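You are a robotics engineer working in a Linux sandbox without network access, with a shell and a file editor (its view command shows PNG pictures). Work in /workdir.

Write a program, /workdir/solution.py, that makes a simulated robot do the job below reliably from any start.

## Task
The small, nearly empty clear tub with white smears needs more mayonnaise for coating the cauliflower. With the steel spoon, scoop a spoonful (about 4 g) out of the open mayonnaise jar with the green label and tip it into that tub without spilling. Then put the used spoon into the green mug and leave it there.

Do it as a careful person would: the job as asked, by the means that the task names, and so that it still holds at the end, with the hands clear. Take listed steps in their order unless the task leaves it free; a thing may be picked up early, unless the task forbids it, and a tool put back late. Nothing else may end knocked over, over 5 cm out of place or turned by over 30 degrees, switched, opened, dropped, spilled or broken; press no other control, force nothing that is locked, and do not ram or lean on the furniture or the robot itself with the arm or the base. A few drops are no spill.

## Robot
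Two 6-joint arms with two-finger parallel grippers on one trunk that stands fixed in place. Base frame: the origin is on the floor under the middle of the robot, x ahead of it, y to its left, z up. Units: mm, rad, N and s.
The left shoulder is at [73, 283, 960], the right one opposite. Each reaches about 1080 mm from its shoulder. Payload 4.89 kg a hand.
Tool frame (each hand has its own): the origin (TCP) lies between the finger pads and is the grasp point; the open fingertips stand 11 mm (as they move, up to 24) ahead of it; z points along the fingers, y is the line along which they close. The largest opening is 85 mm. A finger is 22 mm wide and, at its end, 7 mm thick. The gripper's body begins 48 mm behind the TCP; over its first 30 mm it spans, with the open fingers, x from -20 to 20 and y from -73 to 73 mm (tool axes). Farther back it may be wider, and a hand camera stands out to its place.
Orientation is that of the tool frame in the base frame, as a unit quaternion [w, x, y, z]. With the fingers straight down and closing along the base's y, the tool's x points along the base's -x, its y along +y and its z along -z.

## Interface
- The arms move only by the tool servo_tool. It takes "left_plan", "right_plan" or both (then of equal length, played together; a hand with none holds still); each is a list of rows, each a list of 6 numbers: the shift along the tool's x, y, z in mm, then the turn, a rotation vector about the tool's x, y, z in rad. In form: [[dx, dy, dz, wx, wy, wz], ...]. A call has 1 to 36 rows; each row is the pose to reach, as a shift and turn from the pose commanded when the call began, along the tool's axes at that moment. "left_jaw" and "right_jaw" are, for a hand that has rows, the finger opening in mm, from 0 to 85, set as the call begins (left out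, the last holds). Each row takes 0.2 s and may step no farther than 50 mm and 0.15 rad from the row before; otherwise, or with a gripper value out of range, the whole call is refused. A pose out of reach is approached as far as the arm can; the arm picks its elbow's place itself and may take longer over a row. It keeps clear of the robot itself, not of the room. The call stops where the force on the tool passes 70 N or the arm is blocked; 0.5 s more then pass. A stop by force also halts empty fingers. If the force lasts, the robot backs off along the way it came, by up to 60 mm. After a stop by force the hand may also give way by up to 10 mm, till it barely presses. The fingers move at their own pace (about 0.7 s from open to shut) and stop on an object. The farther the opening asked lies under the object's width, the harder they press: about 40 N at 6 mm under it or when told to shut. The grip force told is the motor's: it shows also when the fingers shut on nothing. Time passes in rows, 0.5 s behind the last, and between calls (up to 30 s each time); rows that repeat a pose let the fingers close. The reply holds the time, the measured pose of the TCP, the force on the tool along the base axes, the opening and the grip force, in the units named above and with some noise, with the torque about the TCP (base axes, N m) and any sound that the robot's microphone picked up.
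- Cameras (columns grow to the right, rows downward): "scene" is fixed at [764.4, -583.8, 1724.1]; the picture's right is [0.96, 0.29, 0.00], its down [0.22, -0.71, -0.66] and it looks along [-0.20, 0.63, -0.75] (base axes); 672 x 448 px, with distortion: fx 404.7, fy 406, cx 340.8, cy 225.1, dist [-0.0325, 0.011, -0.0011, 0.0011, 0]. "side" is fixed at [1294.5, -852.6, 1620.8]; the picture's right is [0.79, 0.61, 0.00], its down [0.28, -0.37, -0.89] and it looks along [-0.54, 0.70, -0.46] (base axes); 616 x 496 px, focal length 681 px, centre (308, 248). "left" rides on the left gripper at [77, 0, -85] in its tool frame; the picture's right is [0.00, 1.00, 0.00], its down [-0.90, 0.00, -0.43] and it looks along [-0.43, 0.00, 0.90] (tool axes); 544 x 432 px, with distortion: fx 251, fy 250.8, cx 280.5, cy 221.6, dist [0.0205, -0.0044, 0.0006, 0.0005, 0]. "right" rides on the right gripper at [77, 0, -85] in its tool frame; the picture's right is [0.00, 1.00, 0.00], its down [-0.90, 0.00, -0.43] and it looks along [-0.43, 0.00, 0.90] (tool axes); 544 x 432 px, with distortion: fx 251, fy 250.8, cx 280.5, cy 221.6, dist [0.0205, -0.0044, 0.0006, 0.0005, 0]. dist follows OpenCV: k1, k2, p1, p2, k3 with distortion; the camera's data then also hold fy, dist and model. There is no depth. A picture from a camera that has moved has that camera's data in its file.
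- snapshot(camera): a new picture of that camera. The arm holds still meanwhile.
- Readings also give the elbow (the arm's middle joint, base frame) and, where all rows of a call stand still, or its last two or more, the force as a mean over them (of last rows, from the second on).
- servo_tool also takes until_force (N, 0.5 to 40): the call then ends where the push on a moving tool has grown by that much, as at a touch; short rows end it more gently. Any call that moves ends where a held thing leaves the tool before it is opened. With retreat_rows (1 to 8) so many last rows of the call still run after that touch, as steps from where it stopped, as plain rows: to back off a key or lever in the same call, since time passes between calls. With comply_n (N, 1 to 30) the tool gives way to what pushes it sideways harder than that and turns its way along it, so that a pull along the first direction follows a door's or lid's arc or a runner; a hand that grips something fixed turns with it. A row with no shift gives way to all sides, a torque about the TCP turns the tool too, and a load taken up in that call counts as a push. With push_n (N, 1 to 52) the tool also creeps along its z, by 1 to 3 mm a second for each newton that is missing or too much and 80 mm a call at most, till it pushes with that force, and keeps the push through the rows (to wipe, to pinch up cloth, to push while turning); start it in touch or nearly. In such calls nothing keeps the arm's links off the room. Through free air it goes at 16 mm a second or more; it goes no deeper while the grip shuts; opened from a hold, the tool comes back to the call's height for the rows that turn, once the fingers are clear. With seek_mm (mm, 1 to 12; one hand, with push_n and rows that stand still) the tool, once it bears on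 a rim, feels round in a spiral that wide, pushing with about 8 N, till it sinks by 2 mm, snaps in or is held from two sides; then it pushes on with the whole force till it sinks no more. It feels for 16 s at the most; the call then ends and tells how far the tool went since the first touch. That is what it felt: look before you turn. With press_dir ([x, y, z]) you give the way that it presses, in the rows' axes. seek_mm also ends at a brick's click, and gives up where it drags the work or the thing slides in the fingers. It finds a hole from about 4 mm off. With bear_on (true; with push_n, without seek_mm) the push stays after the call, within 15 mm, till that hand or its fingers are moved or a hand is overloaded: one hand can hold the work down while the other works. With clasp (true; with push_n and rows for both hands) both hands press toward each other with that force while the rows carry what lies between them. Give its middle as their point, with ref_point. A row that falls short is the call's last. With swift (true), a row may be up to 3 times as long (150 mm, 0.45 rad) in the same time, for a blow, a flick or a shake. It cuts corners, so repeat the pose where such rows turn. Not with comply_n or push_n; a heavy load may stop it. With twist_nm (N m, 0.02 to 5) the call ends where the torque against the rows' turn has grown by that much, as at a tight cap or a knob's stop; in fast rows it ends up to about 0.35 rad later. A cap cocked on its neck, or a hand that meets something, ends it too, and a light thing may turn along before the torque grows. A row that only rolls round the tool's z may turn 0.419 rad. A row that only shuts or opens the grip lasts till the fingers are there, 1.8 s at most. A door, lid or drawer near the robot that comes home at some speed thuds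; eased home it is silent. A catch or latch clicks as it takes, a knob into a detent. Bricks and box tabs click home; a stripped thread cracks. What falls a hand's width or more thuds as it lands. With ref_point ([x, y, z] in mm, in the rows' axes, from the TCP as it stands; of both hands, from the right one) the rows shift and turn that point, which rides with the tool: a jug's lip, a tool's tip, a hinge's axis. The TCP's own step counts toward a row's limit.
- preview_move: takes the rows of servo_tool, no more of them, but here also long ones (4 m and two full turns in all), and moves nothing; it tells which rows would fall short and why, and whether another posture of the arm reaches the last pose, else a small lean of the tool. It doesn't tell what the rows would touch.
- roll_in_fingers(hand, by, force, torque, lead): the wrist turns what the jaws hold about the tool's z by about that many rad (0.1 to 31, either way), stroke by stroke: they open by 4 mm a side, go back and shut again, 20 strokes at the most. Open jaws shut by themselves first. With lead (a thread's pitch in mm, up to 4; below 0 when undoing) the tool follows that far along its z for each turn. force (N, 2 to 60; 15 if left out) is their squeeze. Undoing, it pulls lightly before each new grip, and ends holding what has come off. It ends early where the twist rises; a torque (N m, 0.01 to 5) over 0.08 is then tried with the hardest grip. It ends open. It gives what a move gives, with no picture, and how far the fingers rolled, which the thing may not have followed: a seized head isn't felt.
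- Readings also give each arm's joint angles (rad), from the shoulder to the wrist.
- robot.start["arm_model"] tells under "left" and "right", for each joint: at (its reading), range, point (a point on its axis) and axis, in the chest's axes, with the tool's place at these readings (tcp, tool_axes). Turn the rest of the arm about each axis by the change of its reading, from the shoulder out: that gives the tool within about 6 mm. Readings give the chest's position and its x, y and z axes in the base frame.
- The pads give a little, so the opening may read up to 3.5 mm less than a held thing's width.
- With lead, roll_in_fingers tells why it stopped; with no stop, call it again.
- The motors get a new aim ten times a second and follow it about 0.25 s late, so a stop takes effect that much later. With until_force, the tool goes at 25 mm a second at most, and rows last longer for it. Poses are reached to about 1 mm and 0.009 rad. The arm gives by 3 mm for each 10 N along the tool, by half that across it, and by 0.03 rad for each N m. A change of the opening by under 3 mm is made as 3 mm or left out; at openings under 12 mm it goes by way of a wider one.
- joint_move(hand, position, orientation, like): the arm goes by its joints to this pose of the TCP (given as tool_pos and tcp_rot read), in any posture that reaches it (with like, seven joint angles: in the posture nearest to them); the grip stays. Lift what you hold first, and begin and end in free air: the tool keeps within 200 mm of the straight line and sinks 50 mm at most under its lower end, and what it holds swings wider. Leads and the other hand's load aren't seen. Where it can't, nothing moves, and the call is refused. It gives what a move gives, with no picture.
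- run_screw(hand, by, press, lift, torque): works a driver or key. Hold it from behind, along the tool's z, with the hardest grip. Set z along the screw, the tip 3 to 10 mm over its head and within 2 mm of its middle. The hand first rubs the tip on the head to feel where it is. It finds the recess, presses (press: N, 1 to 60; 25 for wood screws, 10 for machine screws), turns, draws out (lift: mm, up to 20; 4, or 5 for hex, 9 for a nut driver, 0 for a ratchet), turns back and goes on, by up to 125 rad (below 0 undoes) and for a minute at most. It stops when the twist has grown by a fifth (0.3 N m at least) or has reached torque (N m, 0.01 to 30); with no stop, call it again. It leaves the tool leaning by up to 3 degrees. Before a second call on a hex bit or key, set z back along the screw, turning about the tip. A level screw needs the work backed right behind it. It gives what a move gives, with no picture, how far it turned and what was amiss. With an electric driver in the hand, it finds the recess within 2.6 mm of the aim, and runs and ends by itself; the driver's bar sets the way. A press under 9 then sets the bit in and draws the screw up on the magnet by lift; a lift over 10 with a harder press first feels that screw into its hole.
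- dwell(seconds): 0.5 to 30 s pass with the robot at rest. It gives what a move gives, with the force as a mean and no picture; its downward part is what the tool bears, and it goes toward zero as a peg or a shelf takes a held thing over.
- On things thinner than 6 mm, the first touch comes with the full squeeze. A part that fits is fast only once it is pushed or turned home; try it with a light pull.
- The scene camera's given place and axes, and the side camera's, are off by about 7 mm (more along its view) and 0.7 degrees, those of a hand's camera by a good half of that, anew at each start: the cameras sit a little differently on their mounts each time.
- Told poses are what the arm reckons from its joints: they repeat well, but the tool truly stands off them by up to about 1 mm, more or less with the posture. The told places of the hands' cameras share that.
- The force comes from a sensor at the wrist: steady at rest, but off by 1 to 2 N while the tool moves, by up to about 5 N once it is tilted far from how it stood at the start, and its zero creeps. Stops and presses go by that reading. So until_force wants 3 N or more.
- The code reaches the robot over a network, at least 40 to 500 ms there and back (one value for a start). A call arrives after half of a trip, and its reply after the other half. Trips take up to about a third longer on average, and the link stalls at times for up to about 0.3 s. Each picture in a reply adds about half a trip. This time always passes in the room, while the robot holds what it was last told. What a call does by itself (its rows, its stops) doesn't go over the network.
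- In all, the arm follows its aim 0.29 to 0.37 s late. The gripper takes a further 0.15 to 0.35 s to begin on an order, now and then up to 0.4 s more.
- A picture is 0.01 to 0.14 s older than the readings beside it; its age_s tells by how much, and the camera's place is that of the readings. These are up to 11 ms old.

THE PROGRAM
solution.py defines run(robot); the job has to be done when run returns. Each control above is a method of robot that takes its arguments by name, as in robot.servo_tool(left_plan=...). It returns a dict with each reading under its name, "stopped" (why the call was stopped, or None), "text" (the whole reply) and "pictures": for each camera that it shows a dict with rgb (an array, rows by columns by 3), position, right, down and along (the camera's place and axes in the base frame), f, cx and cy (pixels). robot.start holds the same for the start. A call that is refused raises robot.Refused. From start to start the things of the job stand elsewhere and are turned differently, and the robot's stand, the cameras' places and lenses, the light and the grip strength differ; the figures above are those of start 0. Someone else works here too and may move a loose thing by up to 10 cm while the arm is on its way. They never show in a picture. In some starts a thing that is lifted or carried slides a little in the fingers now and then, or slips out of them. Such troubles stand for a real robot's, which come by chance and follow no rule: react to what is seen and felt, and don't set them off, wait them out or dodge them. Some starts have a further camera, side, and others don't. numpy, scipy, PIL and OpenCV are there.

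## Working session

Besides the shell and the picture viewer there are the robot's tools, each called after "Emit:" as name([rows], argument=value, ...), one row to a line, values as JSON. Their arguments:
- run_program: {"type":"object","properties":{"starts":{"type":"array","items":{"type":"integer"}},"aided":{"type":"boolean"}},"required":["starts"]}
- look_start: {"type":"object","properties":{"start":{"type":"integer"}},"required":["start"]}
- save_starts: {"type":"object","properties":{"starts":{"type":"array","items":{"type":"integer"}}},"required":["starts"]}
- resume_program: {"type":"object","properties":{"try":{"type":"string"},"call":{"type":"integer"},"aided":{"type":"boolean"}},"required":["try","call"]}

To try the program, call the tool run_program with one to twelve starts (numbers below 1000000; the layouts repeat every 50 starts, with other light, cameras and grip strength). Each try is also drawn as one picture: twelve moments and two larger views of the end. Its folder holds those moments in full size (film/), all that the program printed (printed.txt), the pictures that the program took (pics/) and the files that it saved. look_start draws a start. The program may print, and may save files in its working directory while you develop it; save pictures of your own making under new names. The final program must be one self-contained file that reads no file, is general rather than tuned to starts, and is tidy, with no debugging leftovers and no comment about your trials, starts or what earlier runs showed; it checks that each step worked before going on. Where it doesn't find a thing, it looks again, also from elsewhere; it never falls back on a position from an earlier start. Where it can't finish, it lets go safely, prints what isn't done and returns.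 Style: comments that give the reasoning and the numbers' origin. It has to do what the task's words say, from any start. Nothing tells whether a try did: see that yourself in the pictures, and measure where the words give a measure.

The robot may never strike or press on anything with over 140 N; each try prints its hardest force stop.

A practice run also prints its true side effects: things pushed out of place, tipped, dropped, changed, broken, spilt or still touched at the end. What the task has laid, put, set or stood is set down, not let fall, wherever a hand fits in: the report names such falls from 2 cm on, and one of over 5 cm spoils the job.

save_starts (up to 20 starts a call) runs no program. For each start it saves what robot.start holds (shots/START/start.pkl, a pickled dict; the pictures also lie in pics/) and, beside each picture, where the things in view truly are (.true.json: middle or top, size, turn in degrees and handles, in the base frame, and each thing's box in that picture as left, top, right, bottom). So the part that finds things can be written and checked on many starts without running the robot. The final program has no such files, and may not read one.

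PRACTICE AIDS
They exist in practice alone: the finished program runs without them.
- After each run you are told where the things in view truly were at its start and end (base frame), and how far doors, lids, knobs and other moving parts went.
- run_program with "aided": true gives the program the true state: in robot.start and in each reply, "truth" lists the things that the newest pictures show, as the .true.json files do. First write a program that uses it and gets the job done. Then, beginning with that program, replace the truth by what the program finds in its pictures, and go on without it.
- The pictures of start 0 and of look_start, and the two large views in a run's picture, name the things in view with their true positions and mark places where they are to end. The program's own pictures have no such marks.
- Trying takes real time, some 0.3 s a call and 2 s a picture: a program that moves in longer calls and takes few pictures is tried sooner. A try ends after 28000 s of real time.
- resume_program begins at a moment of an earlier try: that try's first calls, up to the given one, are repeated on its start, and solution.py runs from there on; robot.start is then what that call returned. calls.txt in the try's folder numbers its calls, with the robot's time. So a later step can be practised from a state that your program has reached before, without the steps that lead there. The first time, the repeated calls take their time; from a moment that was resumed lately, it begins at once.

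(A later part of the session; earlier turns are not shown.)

```bash
cd /workdir; ls; wc -l src/*.py; cat src/a_motion.py src/b_spoon.py
```

```text
dev.py
e1.py
e2.py
e3.py
e4.py
e5.py
e6.py
e7.py
lib0.py
mk.py
mock.py
old
pics
runs
shots
solution.py
src
start0
t1.py
t10.py
t2.py
t3.py
t4.py
t5.py
t6.py
t7.py
t8.py
t9.py
tmp
x1.py
x2.py
x3.py
x4.py
x5.py
  238 src/a_motion.py
   58 src/b_spoon.py
  249 src/c_fit.py
  150 src/c_view.py
  575 src/d_task.py
 1270 total
import contextlib
import itertools

import cv2
import numpy as np
from scipy import fft, ndimage, optimize
from scipy.spatial.transform import Rotation

rad = np.radians
X, Y, UP = np.eye(3)

# Sizes of the things, in mm.
COUNTER = 900.0                      # height of the worktop
JAR_RIM, JAR_MOUTH = 1026.0, 33.0    # height and middle radius of the glass lip
MAYO_TOP, MAYO_RADIUS = 998.0, 32.0  # the mayonnaise as it shows through the mouth
TUB_RIM, TUB_FLOOR = 940.0, 903.0
MUG_RIM, MUG_RADIUS, MUG_FLOOR = 995.0, 37.5, 907.0
# Radius and top of an upright cylinder round each thing; the mug's includes its handle.
KEEP_OUT = {"jar": (42.0, JAR_RIM), "tub": (84.0, TUB_RIM), "mug": (78.0, MUG_RIM)}


class Trouble(Exception):
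    """A step cannot be carried out."""


class SpoonLost(Trouble):
    """The spoon has left the fingers."""


# --------------------------------------------------------------------------- poses

def unit(v):
    return v / np.linalg.norm(v, axis=-1, keepdims=True)


def level(heading):
    """The horizontal unit vector with this heading."""
    return np.array([np.cos(heading), np.sin(heading), 0.0])


def pose(position=(0, 0, 0), yaw=0.0, pitch=0.0, roll=0.0):
    """A 4 x 4 pose; a positive pitch takes its x axis down."""
    T = np.eye(4)
    T[:3, :3] = Rotation.from_euler("ZYX", [yaw, pitch, roll]).as_matrix()
    T[:3, 3] = position
    return T


def axes_pose(position, x, z):
    T = np.eye(4)
    T[:3] = np.column_stack([x, np.cross(z, x), z, position])
    return T


def inv(T):
    return np.linalg.inv(T)


def apply(T, points):
    return np.asarray(points, float) @ T[:3, :3].T + T[:3, 3]


def shifted(T, shift):
    """The pose moved along the base axes."""
    return pose(shift) @ T


def between(A, B, t, pivot=(0, 0, 0)):
    """The pose part way from A to B, with the pivot (tool axes) on a straight line."""
    turn = Rotation.from_matrix(A[:3, :3].T @ B[:3, :3]).as_rotvec()
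    T = np.eye(4)
    T[:3, :3] = A[:3, :3] @ Rotation.from_rotvec(t * turn).as_matrix()
    T[:3, 3] = (1 - t) * apply(A, pivot) + t * apply(B, pivot) - T[:3, :3] @ pivot
    return T


def row_to(A, B):
    """B as a row of servo_tool for a call that begins at A."""
    D = inv(A) @ B
    return np.r_[D[:3, 3], Rotation.from_matrix(D[:3, :3]).as_rotvec()]


def hand_down(position, heading, lean=0.0):
    """Fingers down, the camera's side toward the heading; a lean swings the fingers that way."""
    return pose(position, heading, -lean, np.pi)


def heading_of(T):
    return np.arctan2(T[1, 0], T[0, 0])


def distance(A, B):
    return np.linalg.norm(A[:3, 3] - B[:3, 3])


def placed(T, balls):
    """Balls (x, y, z, radius) that ride with a pose, in the base frame."""
    return np.c_[apply(T, balls[:, :3]), balls[:, 3]]


def gap(a, b):
    """The least distance between two sets of balls."""
    return (np.linalg.norm(a[:, None, :3] - b[None, :, :3], axis=2) - a[:, None, 3] - b[None, :, 3]).min()


CAMERA_AT = np.array([77.0, 0.0, -85.0])
CAMERA_ALONG = np.array([-0.4316, 0.0, 0.9021])
CAMERA_TILT = rad(25.6)


def looking_at(target, away, heading, slant):
    """The hand pose whose camera sees the target along a heading, slanted from straight down."""
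    T = hand_down((0, 0, 0), heading + np.pi, CAMERA_TILT - slant)
    return shifted(T, target - apply(T, CAMERA_AT + away * CAMERA_ALONG))


# --------------------------------------------------------------------------- arms

# Link lengths and joint ranges as robot.start["arm_model"] gives them.
UPPER_ARM, FOREARM, WRIST_ASIDE, WRIST_LINK, WRIST_TO_TCP = 425.0, 392.0, 134.0, 100.0, 242.0
ROLL_LIMIT = 3.03
FINGERTIP = 24.0    # how far the nearly shut fingers stand ahead of the TCP
# The gripper as balls (x, y, z, radius) in tool axes, with the fingers about 30 mm apart.
HAND_BALLS = np.array(
    [[0, s * y, z, r] for s in (-1, 1) for y, z, r in
     ((20, 12, 12), (22, -6, 12), (32, -26, 18), (42, -48, 20), (50, -70, 21))]
    + [[0, 0, -z, 40] for z in (85, 120, 160, 200, 242, 275)]
    + [[82, 0, -100, 24], [55, 0, -115, 18], [-42, 0, -104, 28]], float)


class Arm:
    """One arm in its elbow-up posture, the one that servo_tool keeps."""

    def __init__(self, robot, side):
        self.robot, self.side = robot, side
        self.mirror = 1 if side == "right" else -1
        self.base = np.add(robot.start["chest position"], robot.start["arm_model"][side]["point"][0])
        self.holding = False
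        self.read(robot.start)

    def read(self, reply):
        w, x, y, z = reply[self.side + "_tcp_rot"]
        self.pose = pose(reply[self.side + "_tool_pos"])
        self.pose[:3, :3] = Rotation.from_quat([x, y, z, w]).as_matrix()
        self.opening = reply[self.side + "_opening"]
        self.force = np.array(reply[self.side + "_ft_force"])

    def heading_to(self, point):
        return np.arctan2(point[1] - self.base[1], point[0] - self.base[0])

    def wrist(self, T):
        """The wrist's centre, the axis of shoulder and elbow, and the way of the wrist's link."""
        centre = T[:3, 3] - WRIST_TO_TCP * T[:3, 2]
        aside = self.mirror * WRIST_ASIDE / max(np.hypot(*(centre - self.base)[:2]), WRIST_ASIDE)
        across = level(self.heading_to(centre) - np.arcsin(aside) + np.pi / 2)
        return centre, across, unit(np.cross(T[:3, 2], across))

    def roll(self, T):
        """The last joint's angle at this pose, about the tool's z."""
        link = self.wrist(T)[2]
        return np.arctan2(link @ T[:3, 1], -link @ T[:3, 0])

    def balls(self, T, strict=True):
        """The arm at this pose as balls (x, y, z, radius); if strict, None where it is out of reach."""
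        centre, across, link = self.wrist(T)
        aside = self.mirror * WRIST_ASIDE * across
        corner = centre - WRIST_LINK * link
        span = corner - aside - self.base
        length = np.linalg.norm(span)
        # Stay off the stretched elbow, the wrist's singular pose and the last joint's ends.
        if strict and not (230 < length < UPPER_ARM + FOREARM - 8 and abs(T[:3, 2] @ across) < 0.95
                           and abs(self.roll(T)) < ROLL_LIMIT):
            return None
        along = (length ** 2 + UPPER_ARM ** 2 - FOREARM ** 2) / (2 * length)
        elbow = (self.base + along * span / length
                 + np.sqrt(max(0, UPPER_ARM ** 2 - along ** 2)) * np.cross(span / length, across))
        links = ((self.base + aside, elbow + aside, 9, 58), (elbow + aside, elbow, 4, 64),
                 (elbow, corner - aside, 10, 45), (corner - 1.15 * aside, corner, 5, 45),
                 (corner - 25 * link, centre, 4, 43))
        return np.vstack([np.c_[np.linspace(a, b, n), np.full(n, r)] for a, b, n, r in links]
                         + [placed(T, HAND_BALLS)])

    def line(self, start, goal, pivot=(0, 0, 0)):
        """A function of 0..1 along the straight way between two poses.

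        Where the shortest turn would run the last joint into its end, the hand rolls the
        long way round.
        """
        rolls = [self.roll(between(start, goal, t, pivot)) for t in np.linspace(0, 1, 13)]
        if np.abs(rolls).max() < ROLL_LIMIT and np.abs(np.diff(rolls)).max() < np.pi:
            return lambda t: between(start, goal, t, pivot)
        first, last = start @ pose(yaw=-rolls[0]), goal @ pose(yaw=-rolls[-1])

        def unwinding(t):
            T = between(first, last, t)
            return T @ pose(yaw=(1 - t) * rolls[0] + t * rolls[-1] - self.roll(T))
        return unwinding

    def move(self, *goals, step=40.0, pivot=(0, 0, 0), **options):
        """Go through the poses, step mm a row at most. Gives why the move was stopped, or None."""
        poses, start = [], self.pose
        for goal in goals:
            way = self.line(start, goal, pivot)
            marks = [way(t) for t in np.linspace(0, 1, 9)]
            parts = np.array([row_to(a, b) for a, b in zip(marks, marks[1:])])
            # A turn of 1 rad counts like 330 mm, as in the limits of a row.
            size = 8 * max(np.linalg.norm(parts[:, :3], axis=1).max(),
                           min(330, 5.5 * step + 110) * np.linalg.norm(parts[:, 3:], axis=1).max())
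            count = max(1, int(np.ceil(size / step)))
            poses += [way(k / count) for k in range(1, count + 1)]
            start = goal
        poses.append(start)    # a row at rest, so that the next picture is of a still hand
        for k in range(0, len(poses), 36):
            stopped = self.play([row_to(self.pose, T).tolist() for T in poses[k:k + 36]], **options)
            if stopped:
                return stopped
        return None

    def play(self, rows, jaw=None, **options):
        options[self.side + "_plan"] = rows
        if jaw is not None:
            options[self.side + "_jaw"] = float(jaw)
        reply = self.robot.servo_tool(**options)
        self.read(reply)
        # The handle is 2 mm thick at the least; empty fingers read 0.
        if self.holding and (self.opening < 0.6 or "left the tool" in (reply["stopped"] or "")):
            self.holding = False
            raise SpoonLost("the spoon slipped out of the %s hand" % self.side)
        return reply["stopped"]

    def go(self, *goals, **options):
        """A move through free air: any stop is a fault."""
        stopped = self.move(*goals, **options)
        if stopped:
            raise Trouble(stopped)

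    def set_jaw(self, opening):
        self.play([[0.0] * 6] * 5, jaw=opening)


# --------------------------------------------------------------------------- the spoon

# The spoon's own axes: the origin is on the worktop under its middle as it lies bowl up,
# x runs to the tip. Along x: the height of its edge and half its width.
SPOON_X = [-94.5, -93.5, -90, -80, -70, -60, -50, -40, -30, -20, -10, 0, 10, 20, 27, 32, 35,
           40, 45, 50, 55, 60, 65, 70, 75, 80, 85, 90, 93, 94, 94.5]
SPOON_Z = [2, 1.9, 1.6, 1, 1.3, 2.3, 3.6, 5.5, 7.6, 9.8, 12, 13.8, 15.5, 16.6, 16.5, 15, 14.3,
           13.7, 13.2, 13, 13, 13, 13, 13, 13, 13, 13, 13, 13, 13, 13]
SPOON_HALF = [0, 2.5, 4.6, 5.4, 5.4, 5.3, 5, 4.5, 4, 3.5, 3, 2.6, 2.4, 2.5, 3.1, 4.3, 7,
              12.6, 15.9, 18.1, 19.3, 19.8, 19.6, 18.8, 17.5, 15.6, 13, 9.2, 6.3, 4.5, 0]
BOWL = np.array([63.0, 0.0, 13.0])   # the middle of the bowl's rim
TIP = np.array([94.5, 0.0, 13.0])
BOWL_HALF_LENGTH, BOWL_DEPTH = 31.5, 13.0


def spoon_point(x, across):
    """Points of the spoon's surface; across runs from -1 to 1 over its width."""
    hollow = np.clip(1 - ((x - BOWL[0]) / BOWL_HALF_LENGTH) ** 2, 0, 1) * (1 - across ** 2)
    return np.stack(np.broadcast_arrays(
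        x, across * np.interp(x, SPOON_X, SPOON_HALF),
        np.interp(x, SPOON_X, SPOON_Z) - BOWL_DEPTH * hollow ** 0.75), axis=-1)


SPOON_BODY = spoon_point(np.linspace(-94.5, 94.5, 96)[:, None], np.linspace(-1, 1, 7)).reshape(-1, 3)
SPOON_BALLS = np.array([[x, 0, 8, 10] for x in range(-85, 40, 20)] + [[50, 0, 12, 19], [76, 0, 12, 19]], float)


def spoon_with(point, place, heading, pitch, roll=0.0):
    """The spoon's pose that has one of its points at a place."""
    return pose(place, heading, pitch, roll) @ pose(np.negative(point))


def centring_offset(pitch, height):
    """How far ahead of the jar's axis the bowl must be for the spoon to stay farthest from the glass."""
    body = apply(spoon_with(BOWL, (0, 0, min(height, -5)), 0, pitch), SPOON_BODY)
    body = body[body[:, 2] < 3]
    offsets = np.arange(-15, 20, 0.25)
    return offsets[np.hypot(body[:, 0] + offsets[:, None], body[:, 1]).max(axis=1).argmin()]


PICK_X = 16.0     # the first hand pinches the neck, which arches off the worktop; the spoon balances there
HOLD_X = -70.0    # the second hand's pads cover the flat end of the handle


def hold_pose(x=HOLD_X, y=0.0, turn=0.0):
    """The spoon in the hand that works it: in line with the fingers, the pads on the handle's faces.

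    The pads then carry the load by shape, and leave only the TCP's place on the handle and a turn
    between them open. They lie along the piece of handle that they cover, bent by 1.5 degrees.
    """
    xs = np.clip(np.linspace(x - 13.5, x + FINGERTIP, 20), -93, 0)
    zs = np.interp(xs, SPOON_X, SPOON_Z)
    slope = (zs[-1] - zs[0]) / (xs[-1] - xs[0])
    flat = zs - slope * (xs - x)
    return inv(pose((x, y, (flat.max() + flat.min()) / 2), pitch=-slope - rad(1.5))
               @ pose(yaw=turn) @ axes_pose((0, 0, 0), -Y, X))
```

```bash
cd /workdir; cat src/c_view.py src/c_fit.py
```

```text
# --------------------------------------------------------------------------- pictures

STEP = 1.5    # mm between the points of a map: about a pixel of the survey's pictures


def blur(image, sigma):
    return cv2.GaussianBlur(image, (0, 0), sigma)


def grid(x_range, y_range, step=STEP):
    """Points of the worktop's plane, x down the rows and y along them."""
    x, y = np.meshgrid(np.arange(*x_range, step), np.arange(*y_range, step), indexing="ij")
    return np.dstack([x, y, np.full(x.shape, COUNTER)])


def edge_field(colour, sigma=0.0):
    """The edges of an image as complex numbers: twice the angle of their run, and a size of 0 to 1."""
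    across, down = (cv2.Sobel(colour, -1, dx, 1 - dx, scale=1 / 8) for dx in (1, 0))
    field = -(across ** 2 - down ** 2 + 2j * across * down).mean(axis=2)
    size = np.sqrt(np.abs(field)) + 1e-6
    # Steps of the granite's own strength, 4 % a pixel, count half; glints count little more.
    field /= size * (size + 0.04)
    field = np.dstack([field.real, field.imag]).astype(np.float32)
    return blur(field, sigma) if sigma else field


class View:
    """A picture of a hand's camera, and the means to lay the room over it."""

    def __init__(self, picture, arm, mount):
        self.side, self.hand, self.opening = arm.side, arm.pose, arm.opening
        self.told = axes_pose(picture["position"], unit(np.array(picture["right"])), unit(np.array(picture["along"])))
        self.pose = self.told @ mount
        self.focal = np.array([picture["f"], picture.get("fy", picture["f"])])
        self.centre = np.array([picture["cx"], picture["cy"]])
        self.dist = picture.get("dist", np.zeros(5))
        # On a log scale an edge is as strong in shade as in light; 20 keeps the grain of black down.
        self.colour = np.log(np.asarray(picture["rgb"], np.float32) + 20)
        self.grey = self.colour.mean(axis=2)
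        self.edges = edge_field(self.colour)

    def project(self, points):
        local = (points - self.pose[:3, 3]) @ self.pose[:3, :3]
        x, y = np.moveaxis(np.clip(local[..., :2] / np.maximum(local[..., 2:], 1), -2, 2), -1, 0)
        k1, k2, p1, p2, k3 = self.dist
        r = x * x + y * y
        gain = 1 + r * (k1 + r * (k2 + r * k3))
        return self.centre + self.focal * np.stack([x * gain + 2 * p1 * x * y + p2 * (r + 2 * x * x),
                                                    y * gain + 2 * p2 * x * y + p1 * (r + 2 * y * y)], axis=-1)

    def shows(self, points):
        """Which points lie in the picture and not behind the hand's own fingers or palm."""
        pixels = self.project(points)
        shown = ((pixels > 2) & (pixels < np.subtract(self.grey.shape[::-1], 3))).all(axis=-1)
        eye = apply(inv(self.hand), self.pose[:3, 3])
        ray = apply(inv(self.hand), points) - eye
        for side in (11, -11):   # the two sides of the fingers, which are 22 mm wide
            part = (side - eye[0]) / np.minimum(ray[..., 0], -1e-3)
            hit = eye + ray * part[..., None]
            finger = (hit[..., 2] < FINGERTIP + 2) & (np.abs(hit[..., 1]) > self.opening / 2 - 3)
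            shown &= (part > 1) | ~(finger | (hit[..., 2] < -38))
        return shown

    def sample(self, image, points):
        """An image of this view at a 2-D array of points."""
        return cv2.remap(image, self.project(points).astype(np.float32), None, cv2.INTER_LINEAR,
                         borderMode=cv2.BORDER_REPLICATE)

    def speckle(self, points):
        """The fine texture at a grid of points, zero where they don't show."""
        flat = self.sample(self.grey, points)
        return (blur(flat, 0.8) - blur(flat, 3)) * self.shows(points)


def calibrate(views, area):
    """How each camera truly sits on its hand, as a correction of its told pose.

    The granite's speckle is the target. Laid on the worktop's plane, a patch of it has to fall
    on the same place from every view; the corrections are those that bring that about.
    """
    half, search = 14, 9
    flats = [view.speckle(area) for view in views]
    whole = [ndimage.minimum_filter(flat != 0, 2 * (half + search) + 1, mode="constant") for flat in flats]
    matches = []
    for a, b in itertools.combinations(range(len(views)), 2):
        found = []
        for i, j in np.argwhere((whole[a] & whole[b])[::half, ::half]) * half:
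            reach = half + search
            fit = cv2.matchTemplate(flats[b][i - reach:i + reach + 1, j - reach:j + reach + 1],
                                    flats[a][i - half:i + half + 1, j - half:j + half + 1], cv2.TM_CCOEFF_NORMED)
            _, best, _, (col, row) = cv2.minMaxLoc(fit)
            # Speckle gives one sharp peak; an edge gives a ridge.
            if best > 0.55 and 0 < min(row, col) and max(row, col) < 2 * search and (fit > best - 0.25).sum() < 14:
                peak = [k - search + (lo - hi) / (2 * (lo + hi - 2 * best)) for k, lo, hi in
                        ((row, fit[row - 1, col], fit[row + 1, col]), (col, fit[row, col - 1], fit[row, col + 1]))]
                found.append([area[i, j], area[i, j] + STEP * np.r_[peak, 0]])
        if found:
            found = np.array(found)
            matches.append([(views[k], apply(inv(views[k].pose), found[:, n])) for n, k in enumerate((a, b))])

    def mounts(v):
        # The unknowns count in the mounts' usual errors: 3 mm and 0.006 rad.
        return {side: pose(3 * w[:3], *0.006 * w[3:]) for side, w in (("left", v[:6]), ("right", v[6:]))}

    def on_worktop(view, rays, mount):
        camera = view.told @ mount[view.side]
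        rays = rays @ camera[:3, :3].T
        return camera[:2, 3] + rays[:, :2] * (COUNTER - camera[2, 3]) / rays[:, 2:]

    def misfit(v):
        mount = mounts(v)
        return np.concatenate([(on_worktop(*a, mount) - on_worktop(*b, mount)).ravel() for a, b in matches] + [v / 2])

    v = np.zeros(12)
    for scale in (3.0, 0.5):
        v = optimize.least_squares(misfit, v, loss="cauchy", f_scale=scale).x
    return mounts(v)


def level_edges(views, plane):
    """The mean of the views' edge fields on a level grid."""
    edges, shown = np.zeros(plane.shape[:2] + (2,), np.float32), 0.5
    for view in views:
        mask = view.shows(plane)
        if mask.any():
            edges += edge_field(view.sample(view.colour, plane), 1) * mask[..., None]
            shown += mask
    return edges @ (1, 1j) / shown


def disc(diameter):
    return cv2.getStructuringElement(cv2.MORPH_ELLIPSE, (int(diameter / STEP) | 1,) * 2)


def bare_worktop(views, area):
    """Which points of a grid are bare granite: two views agree on the speckle there, and no edge runs by."""
    # Limiting the contrast keeps one strong edge from passing for speckle.
    flats = [np.tanh(view.speckle(area) / 0.03) for view in views]
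    powers = [blur(flat * flat, 3) + 0.08 for flat in flats]
    best = np.zeros(area.shape[:2], np.float32)
    for a, b in itertools.combinations(range(len(views)), 2):
        best = np.maximum(best, blur(flats[a] * flats[b], 3) / np.sqrt(powers[a] * powers[b]))
    lines = np.abs(ndimage.gaussian_filter(level_edges(views, area), 2))
    patches, count = ndimage.label(cv2.morphologyEx(np.uint8((blur(best, 1.5) > 0.6) & (lines < 0.36)), cv2.MORPH_OPEN, disc(25)))
    if not count:
        raise Trouble("the worktop is not in view")
    sizes = np.bincount(patches.ravel())
    return np.uint8((patches > 0) & (sizes[patches] > 0.15 * sizes[1:].max()))


# --------------------------------------------------------------------------- outlines

def curve(points):
    """A line of points as short pieces: their middles, and points 1 mm along from these."""
    middles = (points[1:] + points[:-1]) / 2
    return np.stack([middles, middles + unit(np.diff(points, axis=0))], axis=1)


def ring(radius, height, squareness=2.0, count=48):
    """A level circle, or with more squareness a rounded square."""
    turn = np.linspace(0, 2 * np.pi, count + 1)
    reach = radius / (np.abs(np.cos(turn)) ** squareness + np.abs(np.sin(turn)) ** squareness) ** (1 / squareness)
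    return curve(np.c_[reach * np.cos(turn), reach * np.sin(turn), np.full(count + 1, height - COUNTER)])


def spoon_outline(first=-94.5):
    """The spoon's edge from a place along it to the tip."""
    # The ends have short pieces, and so more say: they alone fix the place along the spoon.
    x = np.r_[-94.5, -94.2, -93.8, -93, -92, np.arange(-90, 33, 3.5), np.arange(34, 93, 2.0), 93, 94, 94.25, 94.5]
    return np.vstack([curve(spoon_point(x[x >= first], side)) for side in (-1.0, 1.0)])


def agreement(views, outline, poses, blurring=0.0):
    """For each pose and piece of an outline, how well an edge runs along it in the views that show it."""
    pieces = np.einsum("kij,nmj->knmi", poses[:, :3, :3], outline) + poses[:, None, None, :3, 3]
    middle = pieces[len(pieces) // 2, :, 0]
    total, weight = 0.0, 1e-6
    for view in views:
        shown = view.shows(middle)
        if shown.any():
            pixels = view.project(pieces).astype(np.float32)
            run = unit(pixels[:, :, 1] - pixels[:, :, 0] + 1e-6)
            sigma = blurring * view.focal[0] / np.linalg.norm(middle.mean(axis=0) - view.pose[:3, 3])
            edges = cv2.remap(blur(view.edges, max(sigma, 0.5)), np.ascontiguousarray(pixels[:, :, 0]), None, cv2.INTER_LINEAR)
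            along = edges[..., 0] * (run[..., 0] ** 2 - run[..., 1] ** 2) + edges[..., 1] * 2 * run[..., 0] * run[..., 1]
            total, weight = total + along * shown, weight + shown.sum()
    return total / weight + np.zeros(pieces.shape[:2])


def fit(views, outline, guess, spread, pivot=(0, 0, 0)):
    """The pose near a guess that lays an outline best on the edges of the views, and its score.

    spread is the doubt about the guess: mm along its axes and degrees about them, through the pivot.
    Clouds of poses are scored, each drawn round the best of the one before.
    """
    random = np.random.default_rng(0)
    spread = np.multiply(spread, [1, 1, 1, rad(1), rad(1), rad(1)])
    lever = np.r_[1, 1, 1, np.abs(outline[:, 0] - pivot).max(axis=0)[[1, 0, 0]]]
    cloud = random.normal(size=(900, 6))

    def poses(cloud):
        T = np.tile(np.eye(4), (len(cloud), 1, 1))
        T[:, :3, :3] = Rotation.from_rotvec(cloud[:, 3:] * spread[3:]).as_matrix()
        T[:, :3, 3] = cloud[:, :3] * spread[:3]
        return guess @ pose(pivot) @ T @ pose(np.negative(pivot))
    for _ in range(10):
        cloud[len(cloud) // 2] = cloud.mean(axis=0)
        coarseness = (cloud.std(axis=0) * spread * lever)[[0, 1, 5]].mean()
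        scores = agreement(views, outline, poses(cloud), min(coarseness / 3, 2)).sum(axis=1)
        # A slight pull toward the guess settles what the pictures leave open.
        best = cloud[np.argsort(0.002 * (cloud ** 2).sum(axis=1) - scores)[:30]]
        cloud = random.multivariate_normal(best.mean(axis=0), 1.5 * np.cov(best.T), 250)
    found = poses(best.mean(axis=0, keepdims=True))
    return found[0], agreement(views, outline, found).sum()


def best_fit(views, outline, guesses, spread, pivot=(0, 0, 0)):
    return max((fit(views, outline, guess, spread, pivot) for guess in guesses), key=lambda found: found[1])


def search(views, outline, area, turns, count, within=1.0):
    """The likeliest poses of an outline that stands anywhere on a grid of the worktop.

    Each view is laid on a level plane at the height of the outline's parts, where sliding the
    outline about is a correlation. Edges count only within a mask, if one is given.
    """
    size = [fft.next_fast_len(n + int(100 / STEP)) for n in area.shape[:2]]
    heights = np.round(outline[:, 0, 2] / 6)
    layers = []
    for height in np.unique(heights):
        pieces = outline[heights == height]
        edges = level_edges(views, area + pieces[:, 0, 2].mean() * UP)
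        layers.append((pieces, fft.fft2(np.complex64(edges * within), size)))
    best, best_turn = np.full(area.shape[:2], -np.inf), np.zeros(area.shape[:2])
    for turn in turns:
        spectrum = 0
        for pieces, edges in layers:
            pieces = apply(pose(yaw=turn), pieces)
            kernel = np.zeros(size, np.complex64)
            np.add.at(kernel, tuple(np.round(pieces[:, 0, :2] / STEP).astype(int).T),
                      ((pieces[:, 1] - pieces[:, 0]) @ (1j, 1, 0)) ** 2)
            spectrum += edges * fft.fft2(kernel).conj()
        score = fft.ifft2(spectrum).real[:area.shape[0], :area.shape[1]]
        best_turn[score > best] = turn
        best = np.maximum(best, score)
    poses = []
    for _ in range(count):
        at = np.unravel_index(best.argmax(), best.shape)
        poses.append(pose(area[at], best_turn[at]))
        best[np.linalg.norm(area - area[at], axis=2) < 25] = -np.inf
    return poses


# --------------------------------------------------------------------------- the things

# The circles that show from above: on the jar the shoulder, the cream disc in the neck and two
# lines of the lip; both edges of the tub's flange; both edges of the mug's white rim.
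RIMS = {"jar": np.vstack([ring(41.0, 990), ring(28.8, 1006.5), ring(33.0, 1015), ring(31.0, 1025)]),
        "tub": np.vstack([ring(75.2, 938, 2.8), ring(67.0, 938, 2.8)]),
        "mug": np.vstack([ring(39.0, 994), ring(36.0, 994)])}
# An outline in its place scores 0.4 to 0.7, one on bare granite under 0.2.
LEAST_SCORE = {"jar": 0.33, "tub": 0.3, "mug": 0.48, "spoon": 0.3}
SPOON_OUTLINE = spoon_outline()


def has_its_colour(views, name, place):
    """The mug's wall is green, and the jar's mouth lighter than the granite."""
    found = []
    for view in views:
        toward = unit((view.pose[:3, 3] - place) * (1, 1, 0))
        point = {"mug": place + 38 * toward + 60 * UP, "jar": place + 105 * UP, "tub": place}[name]
        if view.shows(point[None])[0]:
            red, green, blue = view.sample(blur(view.colour, 2), point[None, None])[0, 0]
            found.append({"mug": green - max(red, blue) > 0.15, "jar": red > np.median(view.grey) + 0.2, "tub": True}[name])
    return any(found)


def fit_rim(views, name, guess):
    """The pose of the jar, the tub or the mug if the views show it near the guess, else None."""
    found, score = fit(views, RIMS[name], guess, (3, 3, 0, 0, 0, 4 * (name == "tub")))
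    return found if score > LEAST_SCORE[name] and has_its_colour(views, name, found[:3, 3]) else None


def fit_lying_spoon(views, guess):
    """The spoon's pose if the views show it on the worktop near the guess, else None."""
    found, _ = fit(views, SPOON_OUTLINE, guess, (3, 3, 0, 0, 0, 2))
    # Its round bowl lets it rest rolled by some 14 degrees to either side.
    rolled = [found @ pose((0, 0, 9), roll=roll) @ pose((0, 0, -9)) for roll in rad([-14, 0, 14])]
    found, score = best_fit(views, SPOON_OUTLINE, rolled, (1.5, 1.5, 1, 2, 0.4, 1), pivot=(0, 0, 9))
    return found if score > LEAST_SCORE["spoon"] else None


class Room:
    """What is known of the worktop: where it is free, and what stands on it."""

    def __init__(self):
        self.area = grid((460, 1060), (-640, 760))
        self.things = {}
        # Till the survey is in, the whole area counts as worktop.
        self.edge, self.back = self.area[0, 0, 0], self.area[-1, 0, 0]
        self.free = np.ones(self.area.shape[:2], bool)
        self.to_clutter = np.full(self.free.shape, np.inf)

    def map_worktop(self, views):
        bare = bare_worktop(views, self.area)
        x = self.area[:, 0, 0]
        wide = x[bare[:, np.abs(self.area[0, :, 1]) < 450].mean(axis=1) > 0.4]
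        if len(wide) * STEP < 100:
            raise Trouble("the worktop is not in view")
        self.edge, self.back = wide.min(), wide.max()
        # Closing the gaps adds what the things hide; the board stands out 25 mm from the rest behind.
        self.free = (ndimage.binary_fill_holes(cv2.morphologyEx(bare, cv2.MORPH_CLOSE, disc(90)))
                     | ((x > self.edge) & (x < self.back - 30))[:, None])
        self.to_clutter = STEP * ndimage.distance_transform_edt(self.free | (x < self.back - 60)[:, None])

    def place(self, name):
        return self.things[name][:3, 3]

    def window(self, around):
        """The part of the maps that holds a thing moved by up to 100 mm from a place; all, for None."""
        if around is None:
            return np.s_[:, :]
        i, j = (around - self.area[0, 0])[:2] / STEP
        return tuple(slice(max(0, int(k - 220 / STEP)), int(k + 220 / STEP)) for k in (i, j))

    def find(self, views, name, around=None):
        """Look for the jar, the tub or the mug on the free strip, and note where it stands."""
        area = self.area[self.window(around)]
        strip = (area[..., 0] > self.edge - 40) & (area[..., 0] < self.back + 10)
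        for guess in search(views, RIMS[name], area, rad(np.arange(0, 90, 10)) if name == "tub" else [0.0], 3, strip):
            if all(np.linalg.norm(guess[:3, 3] - self.place(other)) > 50 for other in self.things if other != name):
                found = fit_rim(views, name, guess)
                if found is not None:
                    self.things[name] = found
                    return True
        return False

    def find_spoon(self, views, around=None):
        """The pose of the lying spoon, or None."""
        window = self.window(around)
        # A straight border matches the handle, but not the pieces of the bowl that run aslant.
        aslant = SPOON_OUTLINE[np.abs(SPOON_OUTLINE[:, 1, 1] - SPOON_OUTLINE[:, 0, 1]) > 0.4]
        for guess in search(views, SPOON_OUTLINE, self.area[window], rad(np.arange(0, 360, 4)), 4, self.free[window]):
            found = fit_lying_spoon(views, guess)
            if found is not None and agreement(views, aslant, found[None]).sum() > 0.15:
                return found
        return None

    def clutter_distance(self, points):
        """How far points are from the things at the back of the worktop, seen from above."""
        cells = np.clip((points[:, :2] - self.area[0, 0, :2]) / STEP, 0, np.subtract(self.free.shape, 1))
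        return self.to_clutter[tuple(cells.astype(int).T)]

    def gap(self, balls, low=False):
        """How far balls stay from everything in the room; for a low hand, from the three things alone."""
        x, z = balls[:, 0], balls[:, 2]
        beyond = [(np.hypot(*(balls[:, :2] - self.place(name)[:2]).T) - KEEP_OUT[name][0], z - KEEP_OUT[name][1])
                  for name in self.things]
        if not low:
            # The worktop, the low things at its back, and the bottles and the tripod behind those.
            beyond += [(self.edge - x, z - COUNTER), (self.clutter_distance(balls), z - COUNTER - 60),
                       (self.back + 110 - x, z - COUNTER - 450)]
        return min((np.hypot(np.maximum(aside, 0), np.maximum(above, 0)) - balls[:, 3]).min() for aside, above in beyond)


# --------------------------------------------------------------------------- the dollop

def oval(image, middles, radii):
    """Among ovals in an image, the one most plainly lighter than what is round it.

    middles and radii are in pixels. Gives its middle, its two radii and a score up to 1.
    """
    slopes = np.dstack([cv2.Sobel(blur(image, 1.2), -1, dx, 1 - dx, scale=1 / 8) for dx in (0, 1)])
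    turn = np.linspace(0, 2 * np.pi, 40, endpoint=False)
    out = np.c_[np.cos(turn), np.sin(turn)]
    best = (None, None, -1.0)
    for size in radii:
        points = np.float32(middles[:, None] + out * size)
        inward = -(cv2.remap(slopes, np.ascontiguousarray(points[..., ::-1]), None, cv2.INTER_LINEAR) * unit(out / size)).sum(axis=2)
        # Any clear step counts alike, so that a glint cannot outweigh a whole faint edge.
        scores = (inward / (np.abs(inward) + 0.01)).mean(axis=1) * (1 - 1.5 / size.min())
        if scores.max() > best[2]:
            best = (middles[scores.argmax()], size, scores.max())
    return best


def grams_on(view, spoon):
    """The weight of the dollop in the spoon's bowl, from its size as seen from above."""
    step = 0.4
    points = grid((45, 102), (-24, 24), step) + (12 - COUNTER) * UP
    middles = (grid((66, 88), (-6, 6), step)[..., :2] - points[0, 0, :2]).reshape(-1, 2) / step
    radii = [np.array([half * longer, half]) / step for half in np.arange(4.5, 15, 0.25) for longer in (1, 1.08, 1.16, 1.24)]
    _, size, score = oval(view.sample(view.grey, apply(spoon, points)), middles, radii)
    length, width = 2 * step * size
    grams_on.debug = length, width, score
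    # A dollop scores over 0.7, glints in an empty bowl less. One of 4 g is 21 mm wide and 24 mm long.
    return 4.0 * (width / 21) ** 2.2 * (length / 24) if score > 0.66 else 0.0
```

```bash
cd /workdir; sed -n 1,330p src/d_task.py
```

```text
# --------------------------------------------------------------------------- the job

PICK_JAW, TAKE_JAW = 28.0, 40.0
CARRY_HEIGHT = 7.0    # a pinch on the neck's edges is a weak hold, so the spoon stays close to the worktop
WANTED, TOLERANCE = 4.0, 0.7    # grams
# The scoop as pairs of the spoon's pitch and its bowl's height over the jar's rim, a row each. The
# bowl goes in steeply, as the narrow mouth demands, and flattens on the way up as soon as it can.
HOVER, IN_MOUTH = (56, 25), (56, -12)
DIG = ([(56, -22), (56, -32)] + [(56, -41)] * 8
       + [(pitch, 15 - pitch) for pitch in range(54, 39, -2)] + [(38, -22), (36, -19)])
RISE = [(33, -14), (30, -8), (27, 0), (24, 8), (21, 16)]
GRAMS_PER_MM = 0.8    # what a deeper dig adds
POURING = 80          # a dollop clings up to a pitch of about 60 degrees
DOLLOP = np.array([72.0, 0.0, 10.0])


class Job:
    def __init__(self, robot):
        self.robot = robot
        self.left, self.right = Arm(robot, "left"), Arm(robot, "right")
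        self.mounts = {"left": np.eye(4), "right": np.eye(4)}
        self.room = Room()
        self.spoon = None    # the spoon's pose when it last lay on the worktop
        self.grip = None     # its pose in the hand that holds it
        self.loaded = self.served = self.put_away = False

    def look(self, arm):
        reply = self.robot.snapshot(camera=arm.side)
        arm.read(reply)
        return View(reply["pictures"][arm.side], arm, self.mounts[arm.side])

    def hand_for(self, spoon):
        return spoon @ inv(self.grip)

    # ----------------------------------------------------------------- keeping clear

    def other(self, arm):
        return self.left if arm is self.right else self.right

    def body(self, arm, T):
        """An arm at a pose as balls, with the spoon if it holds it."""
        balls = arm.balls(T, strict=False)
        return np.vstack([balls, placed(T @ self.grip, SPOON_BALLS)]) if arm.holding else balls

    def clearance(self, arm, poses, obstacles=(), low=False):
        """The least gap of an arm at these poses from the room and from further sets of balls."""
        least = np.inf
        for T in poses:
            balls = arm.balls(T)
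            if balls is None:
                return -np.inf
            least = min([least, self.room.gap(balls, low)] + [gap(balls, others) for others in obstacles])
        return least

    @staticmethod
    def rest_pose(arm):
        return hand_down((520, -430 * arm.mirror, 1250), np.pi)

    def travel(self, arm, goal, **options):
        """Go to a pose by the plainest way that clears everything."""
        start, other = arm.pose, self.body(self.other(arm), self.other(arm).pose)

        def margin(stops):
            lines = [arm.line(a, b) for a, b in zip([start] + stops, stops)]
            poses = [line(t) for line in lines for t in np.linspace(0.1, 1, 10)]
            least = self.clearance(arm, poses, [other])
            if arm.holding:
                spoon = np.vstack([placed(T @ self.grip, SPOON_BALLS) for T in poses])
                least = min(least, self.room.gap(spoon), gap(spoon, other))
            return least

        def raised(T, height):
            return shifted(T, max(0, height - T[2, 3]) * UP)
        ways = [[goal]]
        for height in (1070, 1120, 1200):
            ways += [[raised(start, height), goal], [raised(goal, height), goal],
                     [raised(start, height), raised(goal, height), goal]]
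        if not (arm.holding and self.loaded):
            rest = self.rest_pose(arm)
            ways += [[rest, goal], [raised(start, 1150), rest, raised(goal, 1150), goal]]
        best, best_margin = None, -2.0
        for stops in ways:
            found = margin(stops)
            if found > best_margin + 2:
                best, best_margin = stops, found
            if found > 15:
                break
        if best is None:
            raise Trouble("no clear way for the %s arm" % arm.side)
        arm.go(*best, **options)

    def rest(self, arm):
        if distance(arm.pose, self.rest_pose(arm)) > 20:
            self.travel(arm, self.rest_pose(arm))

    def make_way(self, spoons):
        """The left hand draws back as far as it must for the right to take the spoon through these poses."""
        left = self.left
        bodies = [self.body(self.right, self.hand_for(S)) for S in spoons]
        for back in (0, 70, 140):
            T = left.pose @ pose((0, 0, -back))
            if self.clearance(left, [T], bodies) > 25:
                return left.go(T) if back else None
        return self.rest(left)

    def view_of(self, arm, target, away, turn, slant=15):
        """A picture of the target from a clear pose as near to the wished one as can be, or None."""
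        other = self.body(self.other(arm), self.other(arm).pose)
        choices = itertools.product((0, -20, 20, -40, 40, -60, 60, -90, 90), (0, 10, -10, 20, 30), (0, 40, 90))
        for more_turn, more_slant, farther in sorted(choices, key=lambda c: abs(c[0]) + 2.5 * abs(c[1]) + c[2]):
            T = looking_at(target, away + farther, arm.heading_to(target) + rad(turn + more_turn), rad(slant + more_slant))
            if self.clearance(arm, [T], [other]) > 25:
                self.travel(arm, T, jaw=85)
                return self.look(arm)
        return None

    def views_of(self, arm, target, away, turns):
        views = [self.view_of(arm, target, away, turn) for turn in turns]
        return [view for view in views if view]

    # ----------------------------------------------------------------- finding things

    def sweep(self, sign):
        """Both hands look along their halves of the worktop, turned a little each time."""
        views = []
        self.rest(self.left)
        for arm, stations in ((self.right, (30, -90, -210, -330, -450)), (self.left, (80, 200, 320, 440, 560))):
            for k, y in enumerate(stations):
                far = (k + (sign < 0)) % 2
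                turn = np.pi + sign * rad(22) * (-1) ** k * arm.mirror
                self.travel(arm, hand_down((650 + 70 * far, y, 1185 - 25 * far), turn, -rad(12) * far), jaw=85)
                views.append(self.look(arm))
        return views

    def survey(self):
        """Map the worktop and find all four things, from a second set of places if need be."""
        views = []
        for sign in (1, -1):
            views += self.sweep(sign)
            if self.spoon is None and sign > 0:
                self.mounts = calibrate(views, self.room.area)
                for view in views:
                    view.pose = view.told @ self.mounts[view.side]
                self.room.map_worktop(views)
            missing = [name for name in ("mug", "jar", "tub") if not self.room.find(views, name)]
            spoon = self.room.find_spoon(views)
            if spoon is not None and not missing:
                self.spoon = spoon
                return
        raise Trouble("cannot find the " + " and the ".join(missing or ["spoon"]))

    def find_spoon(self):
        """Look round the spoon's last place, then from higher up, then everywhere."""
        around = np.r_[self.spoon[:2, 3], COUNTER]
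        for away, turns in ((240, (-45, 45)), (330, (0, -70, 70))):
            found = self.room.find_spoon(self.views_of(self.left, around, away, turns), around)
            if found is not None:
                self.spoon = found
                return
        self.survey()

    def still_there(self, name):
        """A last look with the spoon's hand; a thing that has been moved is found again."""
        right, room = self.right, self.room
        view = self.look(right)
        seen = fit_rim([view], name, room.things[name])
        # One view places a rim to 3 mm.
        if seen is not None and distance(seen, room.things[name]) < 5:
            return True
        self.find_again(name)
        return False

    def find_again(self, name):
        """Lift the spoon clear and look for a thing round its last place, till it has been seen from close by."""
        right, room = self.right, self.room
        self.rest(self.left)
        views = []
        for _ in range(3):
            right.go(shifted(right.pose, 60 * UP), step=20)
            before = room.place(name)
            views = views[:1] + self.views_of(self.left, before + 80 * UP, 250, (-45, 45))
            views.insert(0, self.look(right))
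            self.rest(self.left)
            if room.find(views, name, before) and (name != "jar" or np.linalg.norm(room.place(name) - before) < 30):
                return
        raise Trouble("cannot find the %s again" % name)

    # ----------------------------------------------------------------- picking up

    def pick_pose(self):
        """Fingers astride the neck with their tips on the worktop, and the hand clear of the rest."""
        place = np.r_[apply(self.spoon, spoon_point(PICK_X, 0.0))[:2], COUNTER]
        choices = itertools.product((0, np.pi), rad([0, -15, 15, -30, 30]), rad([0, -8, 8, -16, 16]))
        best, best_gap = None, 0.0
        for turn, lean, sway in sorted(choices, key=lambda c: 0.1 * c[0] + abs(c[1]) + 3 * abs(c[2])):
            T = pose(yaw=heading_of(self.spoon), roll=sway) @ hand_down((0, 0, 0), turn, lean)
            corners = apply(T, [[x, y, FINGERTIP] for x in (-11, 11) for y in (-21, 21)])
            T = shifted(T, place - apply(T, (0, 0, FINGERTIP - 8)) * (1, 1, 0) - corners[:, 2].min() * UP)
            found = self.clearance(self.left, [shifted(T, h * UP) for h in (0, 40, 80, 130)], low=True)
            if found > best_gap + 3:
                best, best_gap = T, found
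            if found > 15:
                break
        if best is None:
            raise Trouble("the left hand cannot get at the spoon")
        return best

    def pick_up(self):
        """The left hand pinches the spoon's neck, with a look at two heights on the way down."""
        left, low = self.left, self.pick_pose()
        self.travel(left, shifted(low, 130 * UP), jaw=PICK_JAW)
        for next_height in (24, 8):
            seen = fit_lying_spoon([self.look(left)], self.spoon)
            if seen is None:
                raise SpoonLost("the spoon is not where it was")
            neck = spoon_point(PICK_X, 0.0)
            low = shifted(low, (apply(seen, neck) - apply(self.spoon, neck)) * (1, 1, 0))
            self.spoon = seen
            left.go(shifted(low, next_height * UP), step=next_height)
        # The fingertips feel for the worktop, and then stand just off it.
        left.move(shifted(low, -4 * UP), step=3, until_force=4)
        if left.pose[2, 3] > low[2, 3] + 4:
            raise SpoonLost("the fingers came down on something")
        left.go(shifted(left.pose, 3.5 * UP))
        left.set_jaw(0)
        if not 3 < left.opening < 13:
            raise SpoonLost("the fingers missed the spoon")
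        self.grip = inv(left.pose) @ self.spoon
        self.grip[1, 3] -= apply(self.grip, spoon_point(PICK_X, 0.0))[1]    # the pads centre the neck
        left.holding = True
        left.go(shifted(left.pose, CARRY_HEIGHT * UP), step=4)

    # ----------------------------------------------------------------- handing over

    @staticmethod
    def side_view(spoon):
        """The right hand's pose whose camera sees the spoon's profile."""
        swung = spoon @ pose((-10, 0, 8), yaw=rad(35)) @ axes_pose((0, 0, 0), -Y, X)
        return swung @ pose(-CAMERA_AT - 215 * CAMERA_ALONG)

    def can_take(self, spoon, margin):
        """Whether the right hand gets at the handle of the spoon that the left holds in this pose."""
        taker, giver = spoon @ inv(hold_pose()), self.hand_for(spoon)
        takes = [taker, taker @ pose((0, 0, -70)), self.side_view(spoon)]
        return (self.clearance(self.right, takes) > margin
                and self.clearance(self.left, [giver, giver @ pose((0, 0, -70))]) > margin / 2
                and self.clearance(self.right, takes, [self.left.balls(giver)]) > 2)

    def meetings(self):
        """Poses to offer the spoon in, nearest first: bowl low over free worktop, handle up toward the right hand."""
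        here, room = apply(self.left.pose @ self.grip, (0, 0, 0)), self.room

        def cost(choice):
            x, y, turn, pitch = choice
            return np.hypot(room.edge + x - here[0], y - here[1]) + 2 * abs(x - 135) + 2 * abs(turn - 10) + 10 * pitch
        choices = itertools.product((135, 165, 105, 195), range(560, -200, -40), (10, 35, -15, 60), (28, 38))
        for x, y, turn, pitch in sorted(choices, key=cost):
            place = (room.edge + x, y, COUNTER)
            spoon = pose(place, self.right.heading_to(place) + rad(turn), rad(pitch))
            spoon = shifted(spoon, (COUNTER + 10 - apply(spoon, SPOON_BODY)[:, 2].min()) * UP)
            balls = placed(spoon, SPOON_BALLS)
            if room.gap(balls, low=True) > 30 and room.clutter_distance(balls).min() > 35 and self.can_take(spoon, 20):
                yield spoon

    def low_way(self, goal):
        """The left hand's poses that glide the level spoon to the goal's place and heading, or None."""
        left, room = self.left, self.room
        start = left.pose @ self.grip
        here, there = start[:3, 3], np.r_[goal[:2, 3], start[2, 3]]
        short = (heading_of(goal) - heading_of(start) + np.pi) % (2 * np.pi) - np.pi

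        def room_for(spoon):
            body = apply(spoon, SPOON_BODY[::3])
            return min(12, room.gap(np.c_[body, np.zeros(len(body))], low=True), room.clutter_distance(body).min())
        # The turn can go either way round, and before, with or after the shift.
        for turn, (shifting, turning) in itertools.product(
                (short, short - 2 * np.pi * np.sign(short)),
                (((0, 1), (0, 1)), ((0, 1, 1), (0, 0, 1)), ((0, 0, 1), (0, 1, 1)))):
            count = 2 * int(max(np.linalg.norm(there - here) / 25, abs(turn) / 0.12) + 1)
            knots, parts = np.linspace(0, 1, len(shifting)), np.linspace(0, 1, count + 1)
            spoons = [pose(here + shift * (there - here), turn * turned) @ pose(-here) @ start
                      for shift, turned in zip(np.interp(parts, knots, shifting), np.interp(parts, knots, turning))]
            hands = [self.hand_for(S) for S in spoons]
            if (np.abs(np.diff([left.roll(T) for T in hands])).max() < 1
                    and min(map(room_for, spoons[1::2])) > room_for(start) - 1
                    and self.clearance(left, hands[1::2], low=True) > min(10, self.clearance(left, hands[:1], low=True) - 1)):
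                return hands[2::2]
        return None

    def offer(self):
        """The left hand brings the spoon to where the right can take it. Gives the spoon's pose."""
        left, found = self.left, []
        for spoon in itertools.islice(self.meetings(), 25):
            found.append(spoon)
            way = self.low_way(spoon)
            if way:
                left.go(*way)
                left.go(self.hand_for(spoon), step=10, pivot=apply(self.grip, BOWL))
                return spoon
        if not found:
            raise Trouble("no place where both hands reach the spoon")
        left.go(shifted(left.pose, 30 * UP), step=15)
        self.travel(left, shifted(self.hand_for(found[0]), 25 * UP), step=25)
        left.go(self.hand_for(found[0]), step=10)
        return found[0]

    def measure_pinch(self):
        """Both cameras show how the spoon sits in the left hand, in which it may have swung. Gives its pose."""
        left = self.left
        views = [self.look(left), self.look(self.right)]
        pivot = apply(inv(self.grip), (0, 0, 12))
        guesses = [left.pose @ self.grip @ pose(pivot, pitch=swing) @ pose(-pivot) for swing in rad([0, -12, 12, 24, -24])]
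        spoon, _ = best_fit(views, SPOON_OUTLINE, guesses, (3, 1.5, 3, 8, 5, 1.5), pivot)
        spoon, score = fit(views, SPOON_OUTLINE, spoon, (1.5, 1, 1.5, 3, 1.5, 1), pivot)
        if score < LEAST_SCORE["spoon"]:
            raise SpoonLost("cannot see how the spoon sits in the left hand")
        self.grip = inv(left.pose) @ spoon
        return spoon

    def hand_over(self):
        """The right hand takes the handle's end in line with its fingers, which makes the spoon a long tool."""
        left, right = self.left, self.right
        offered = self.offer()
        self.travel(right, self.side_view(offered), jaw=TAKE_JAW)
        spoon = self.measure_pinch()
        if not self.can_take(spoon, 8):
            left.go(self.hand_for(offered), step=10, pivot=apply(self.grip, BOWL))
            spoon = self.measure_pinch()
```

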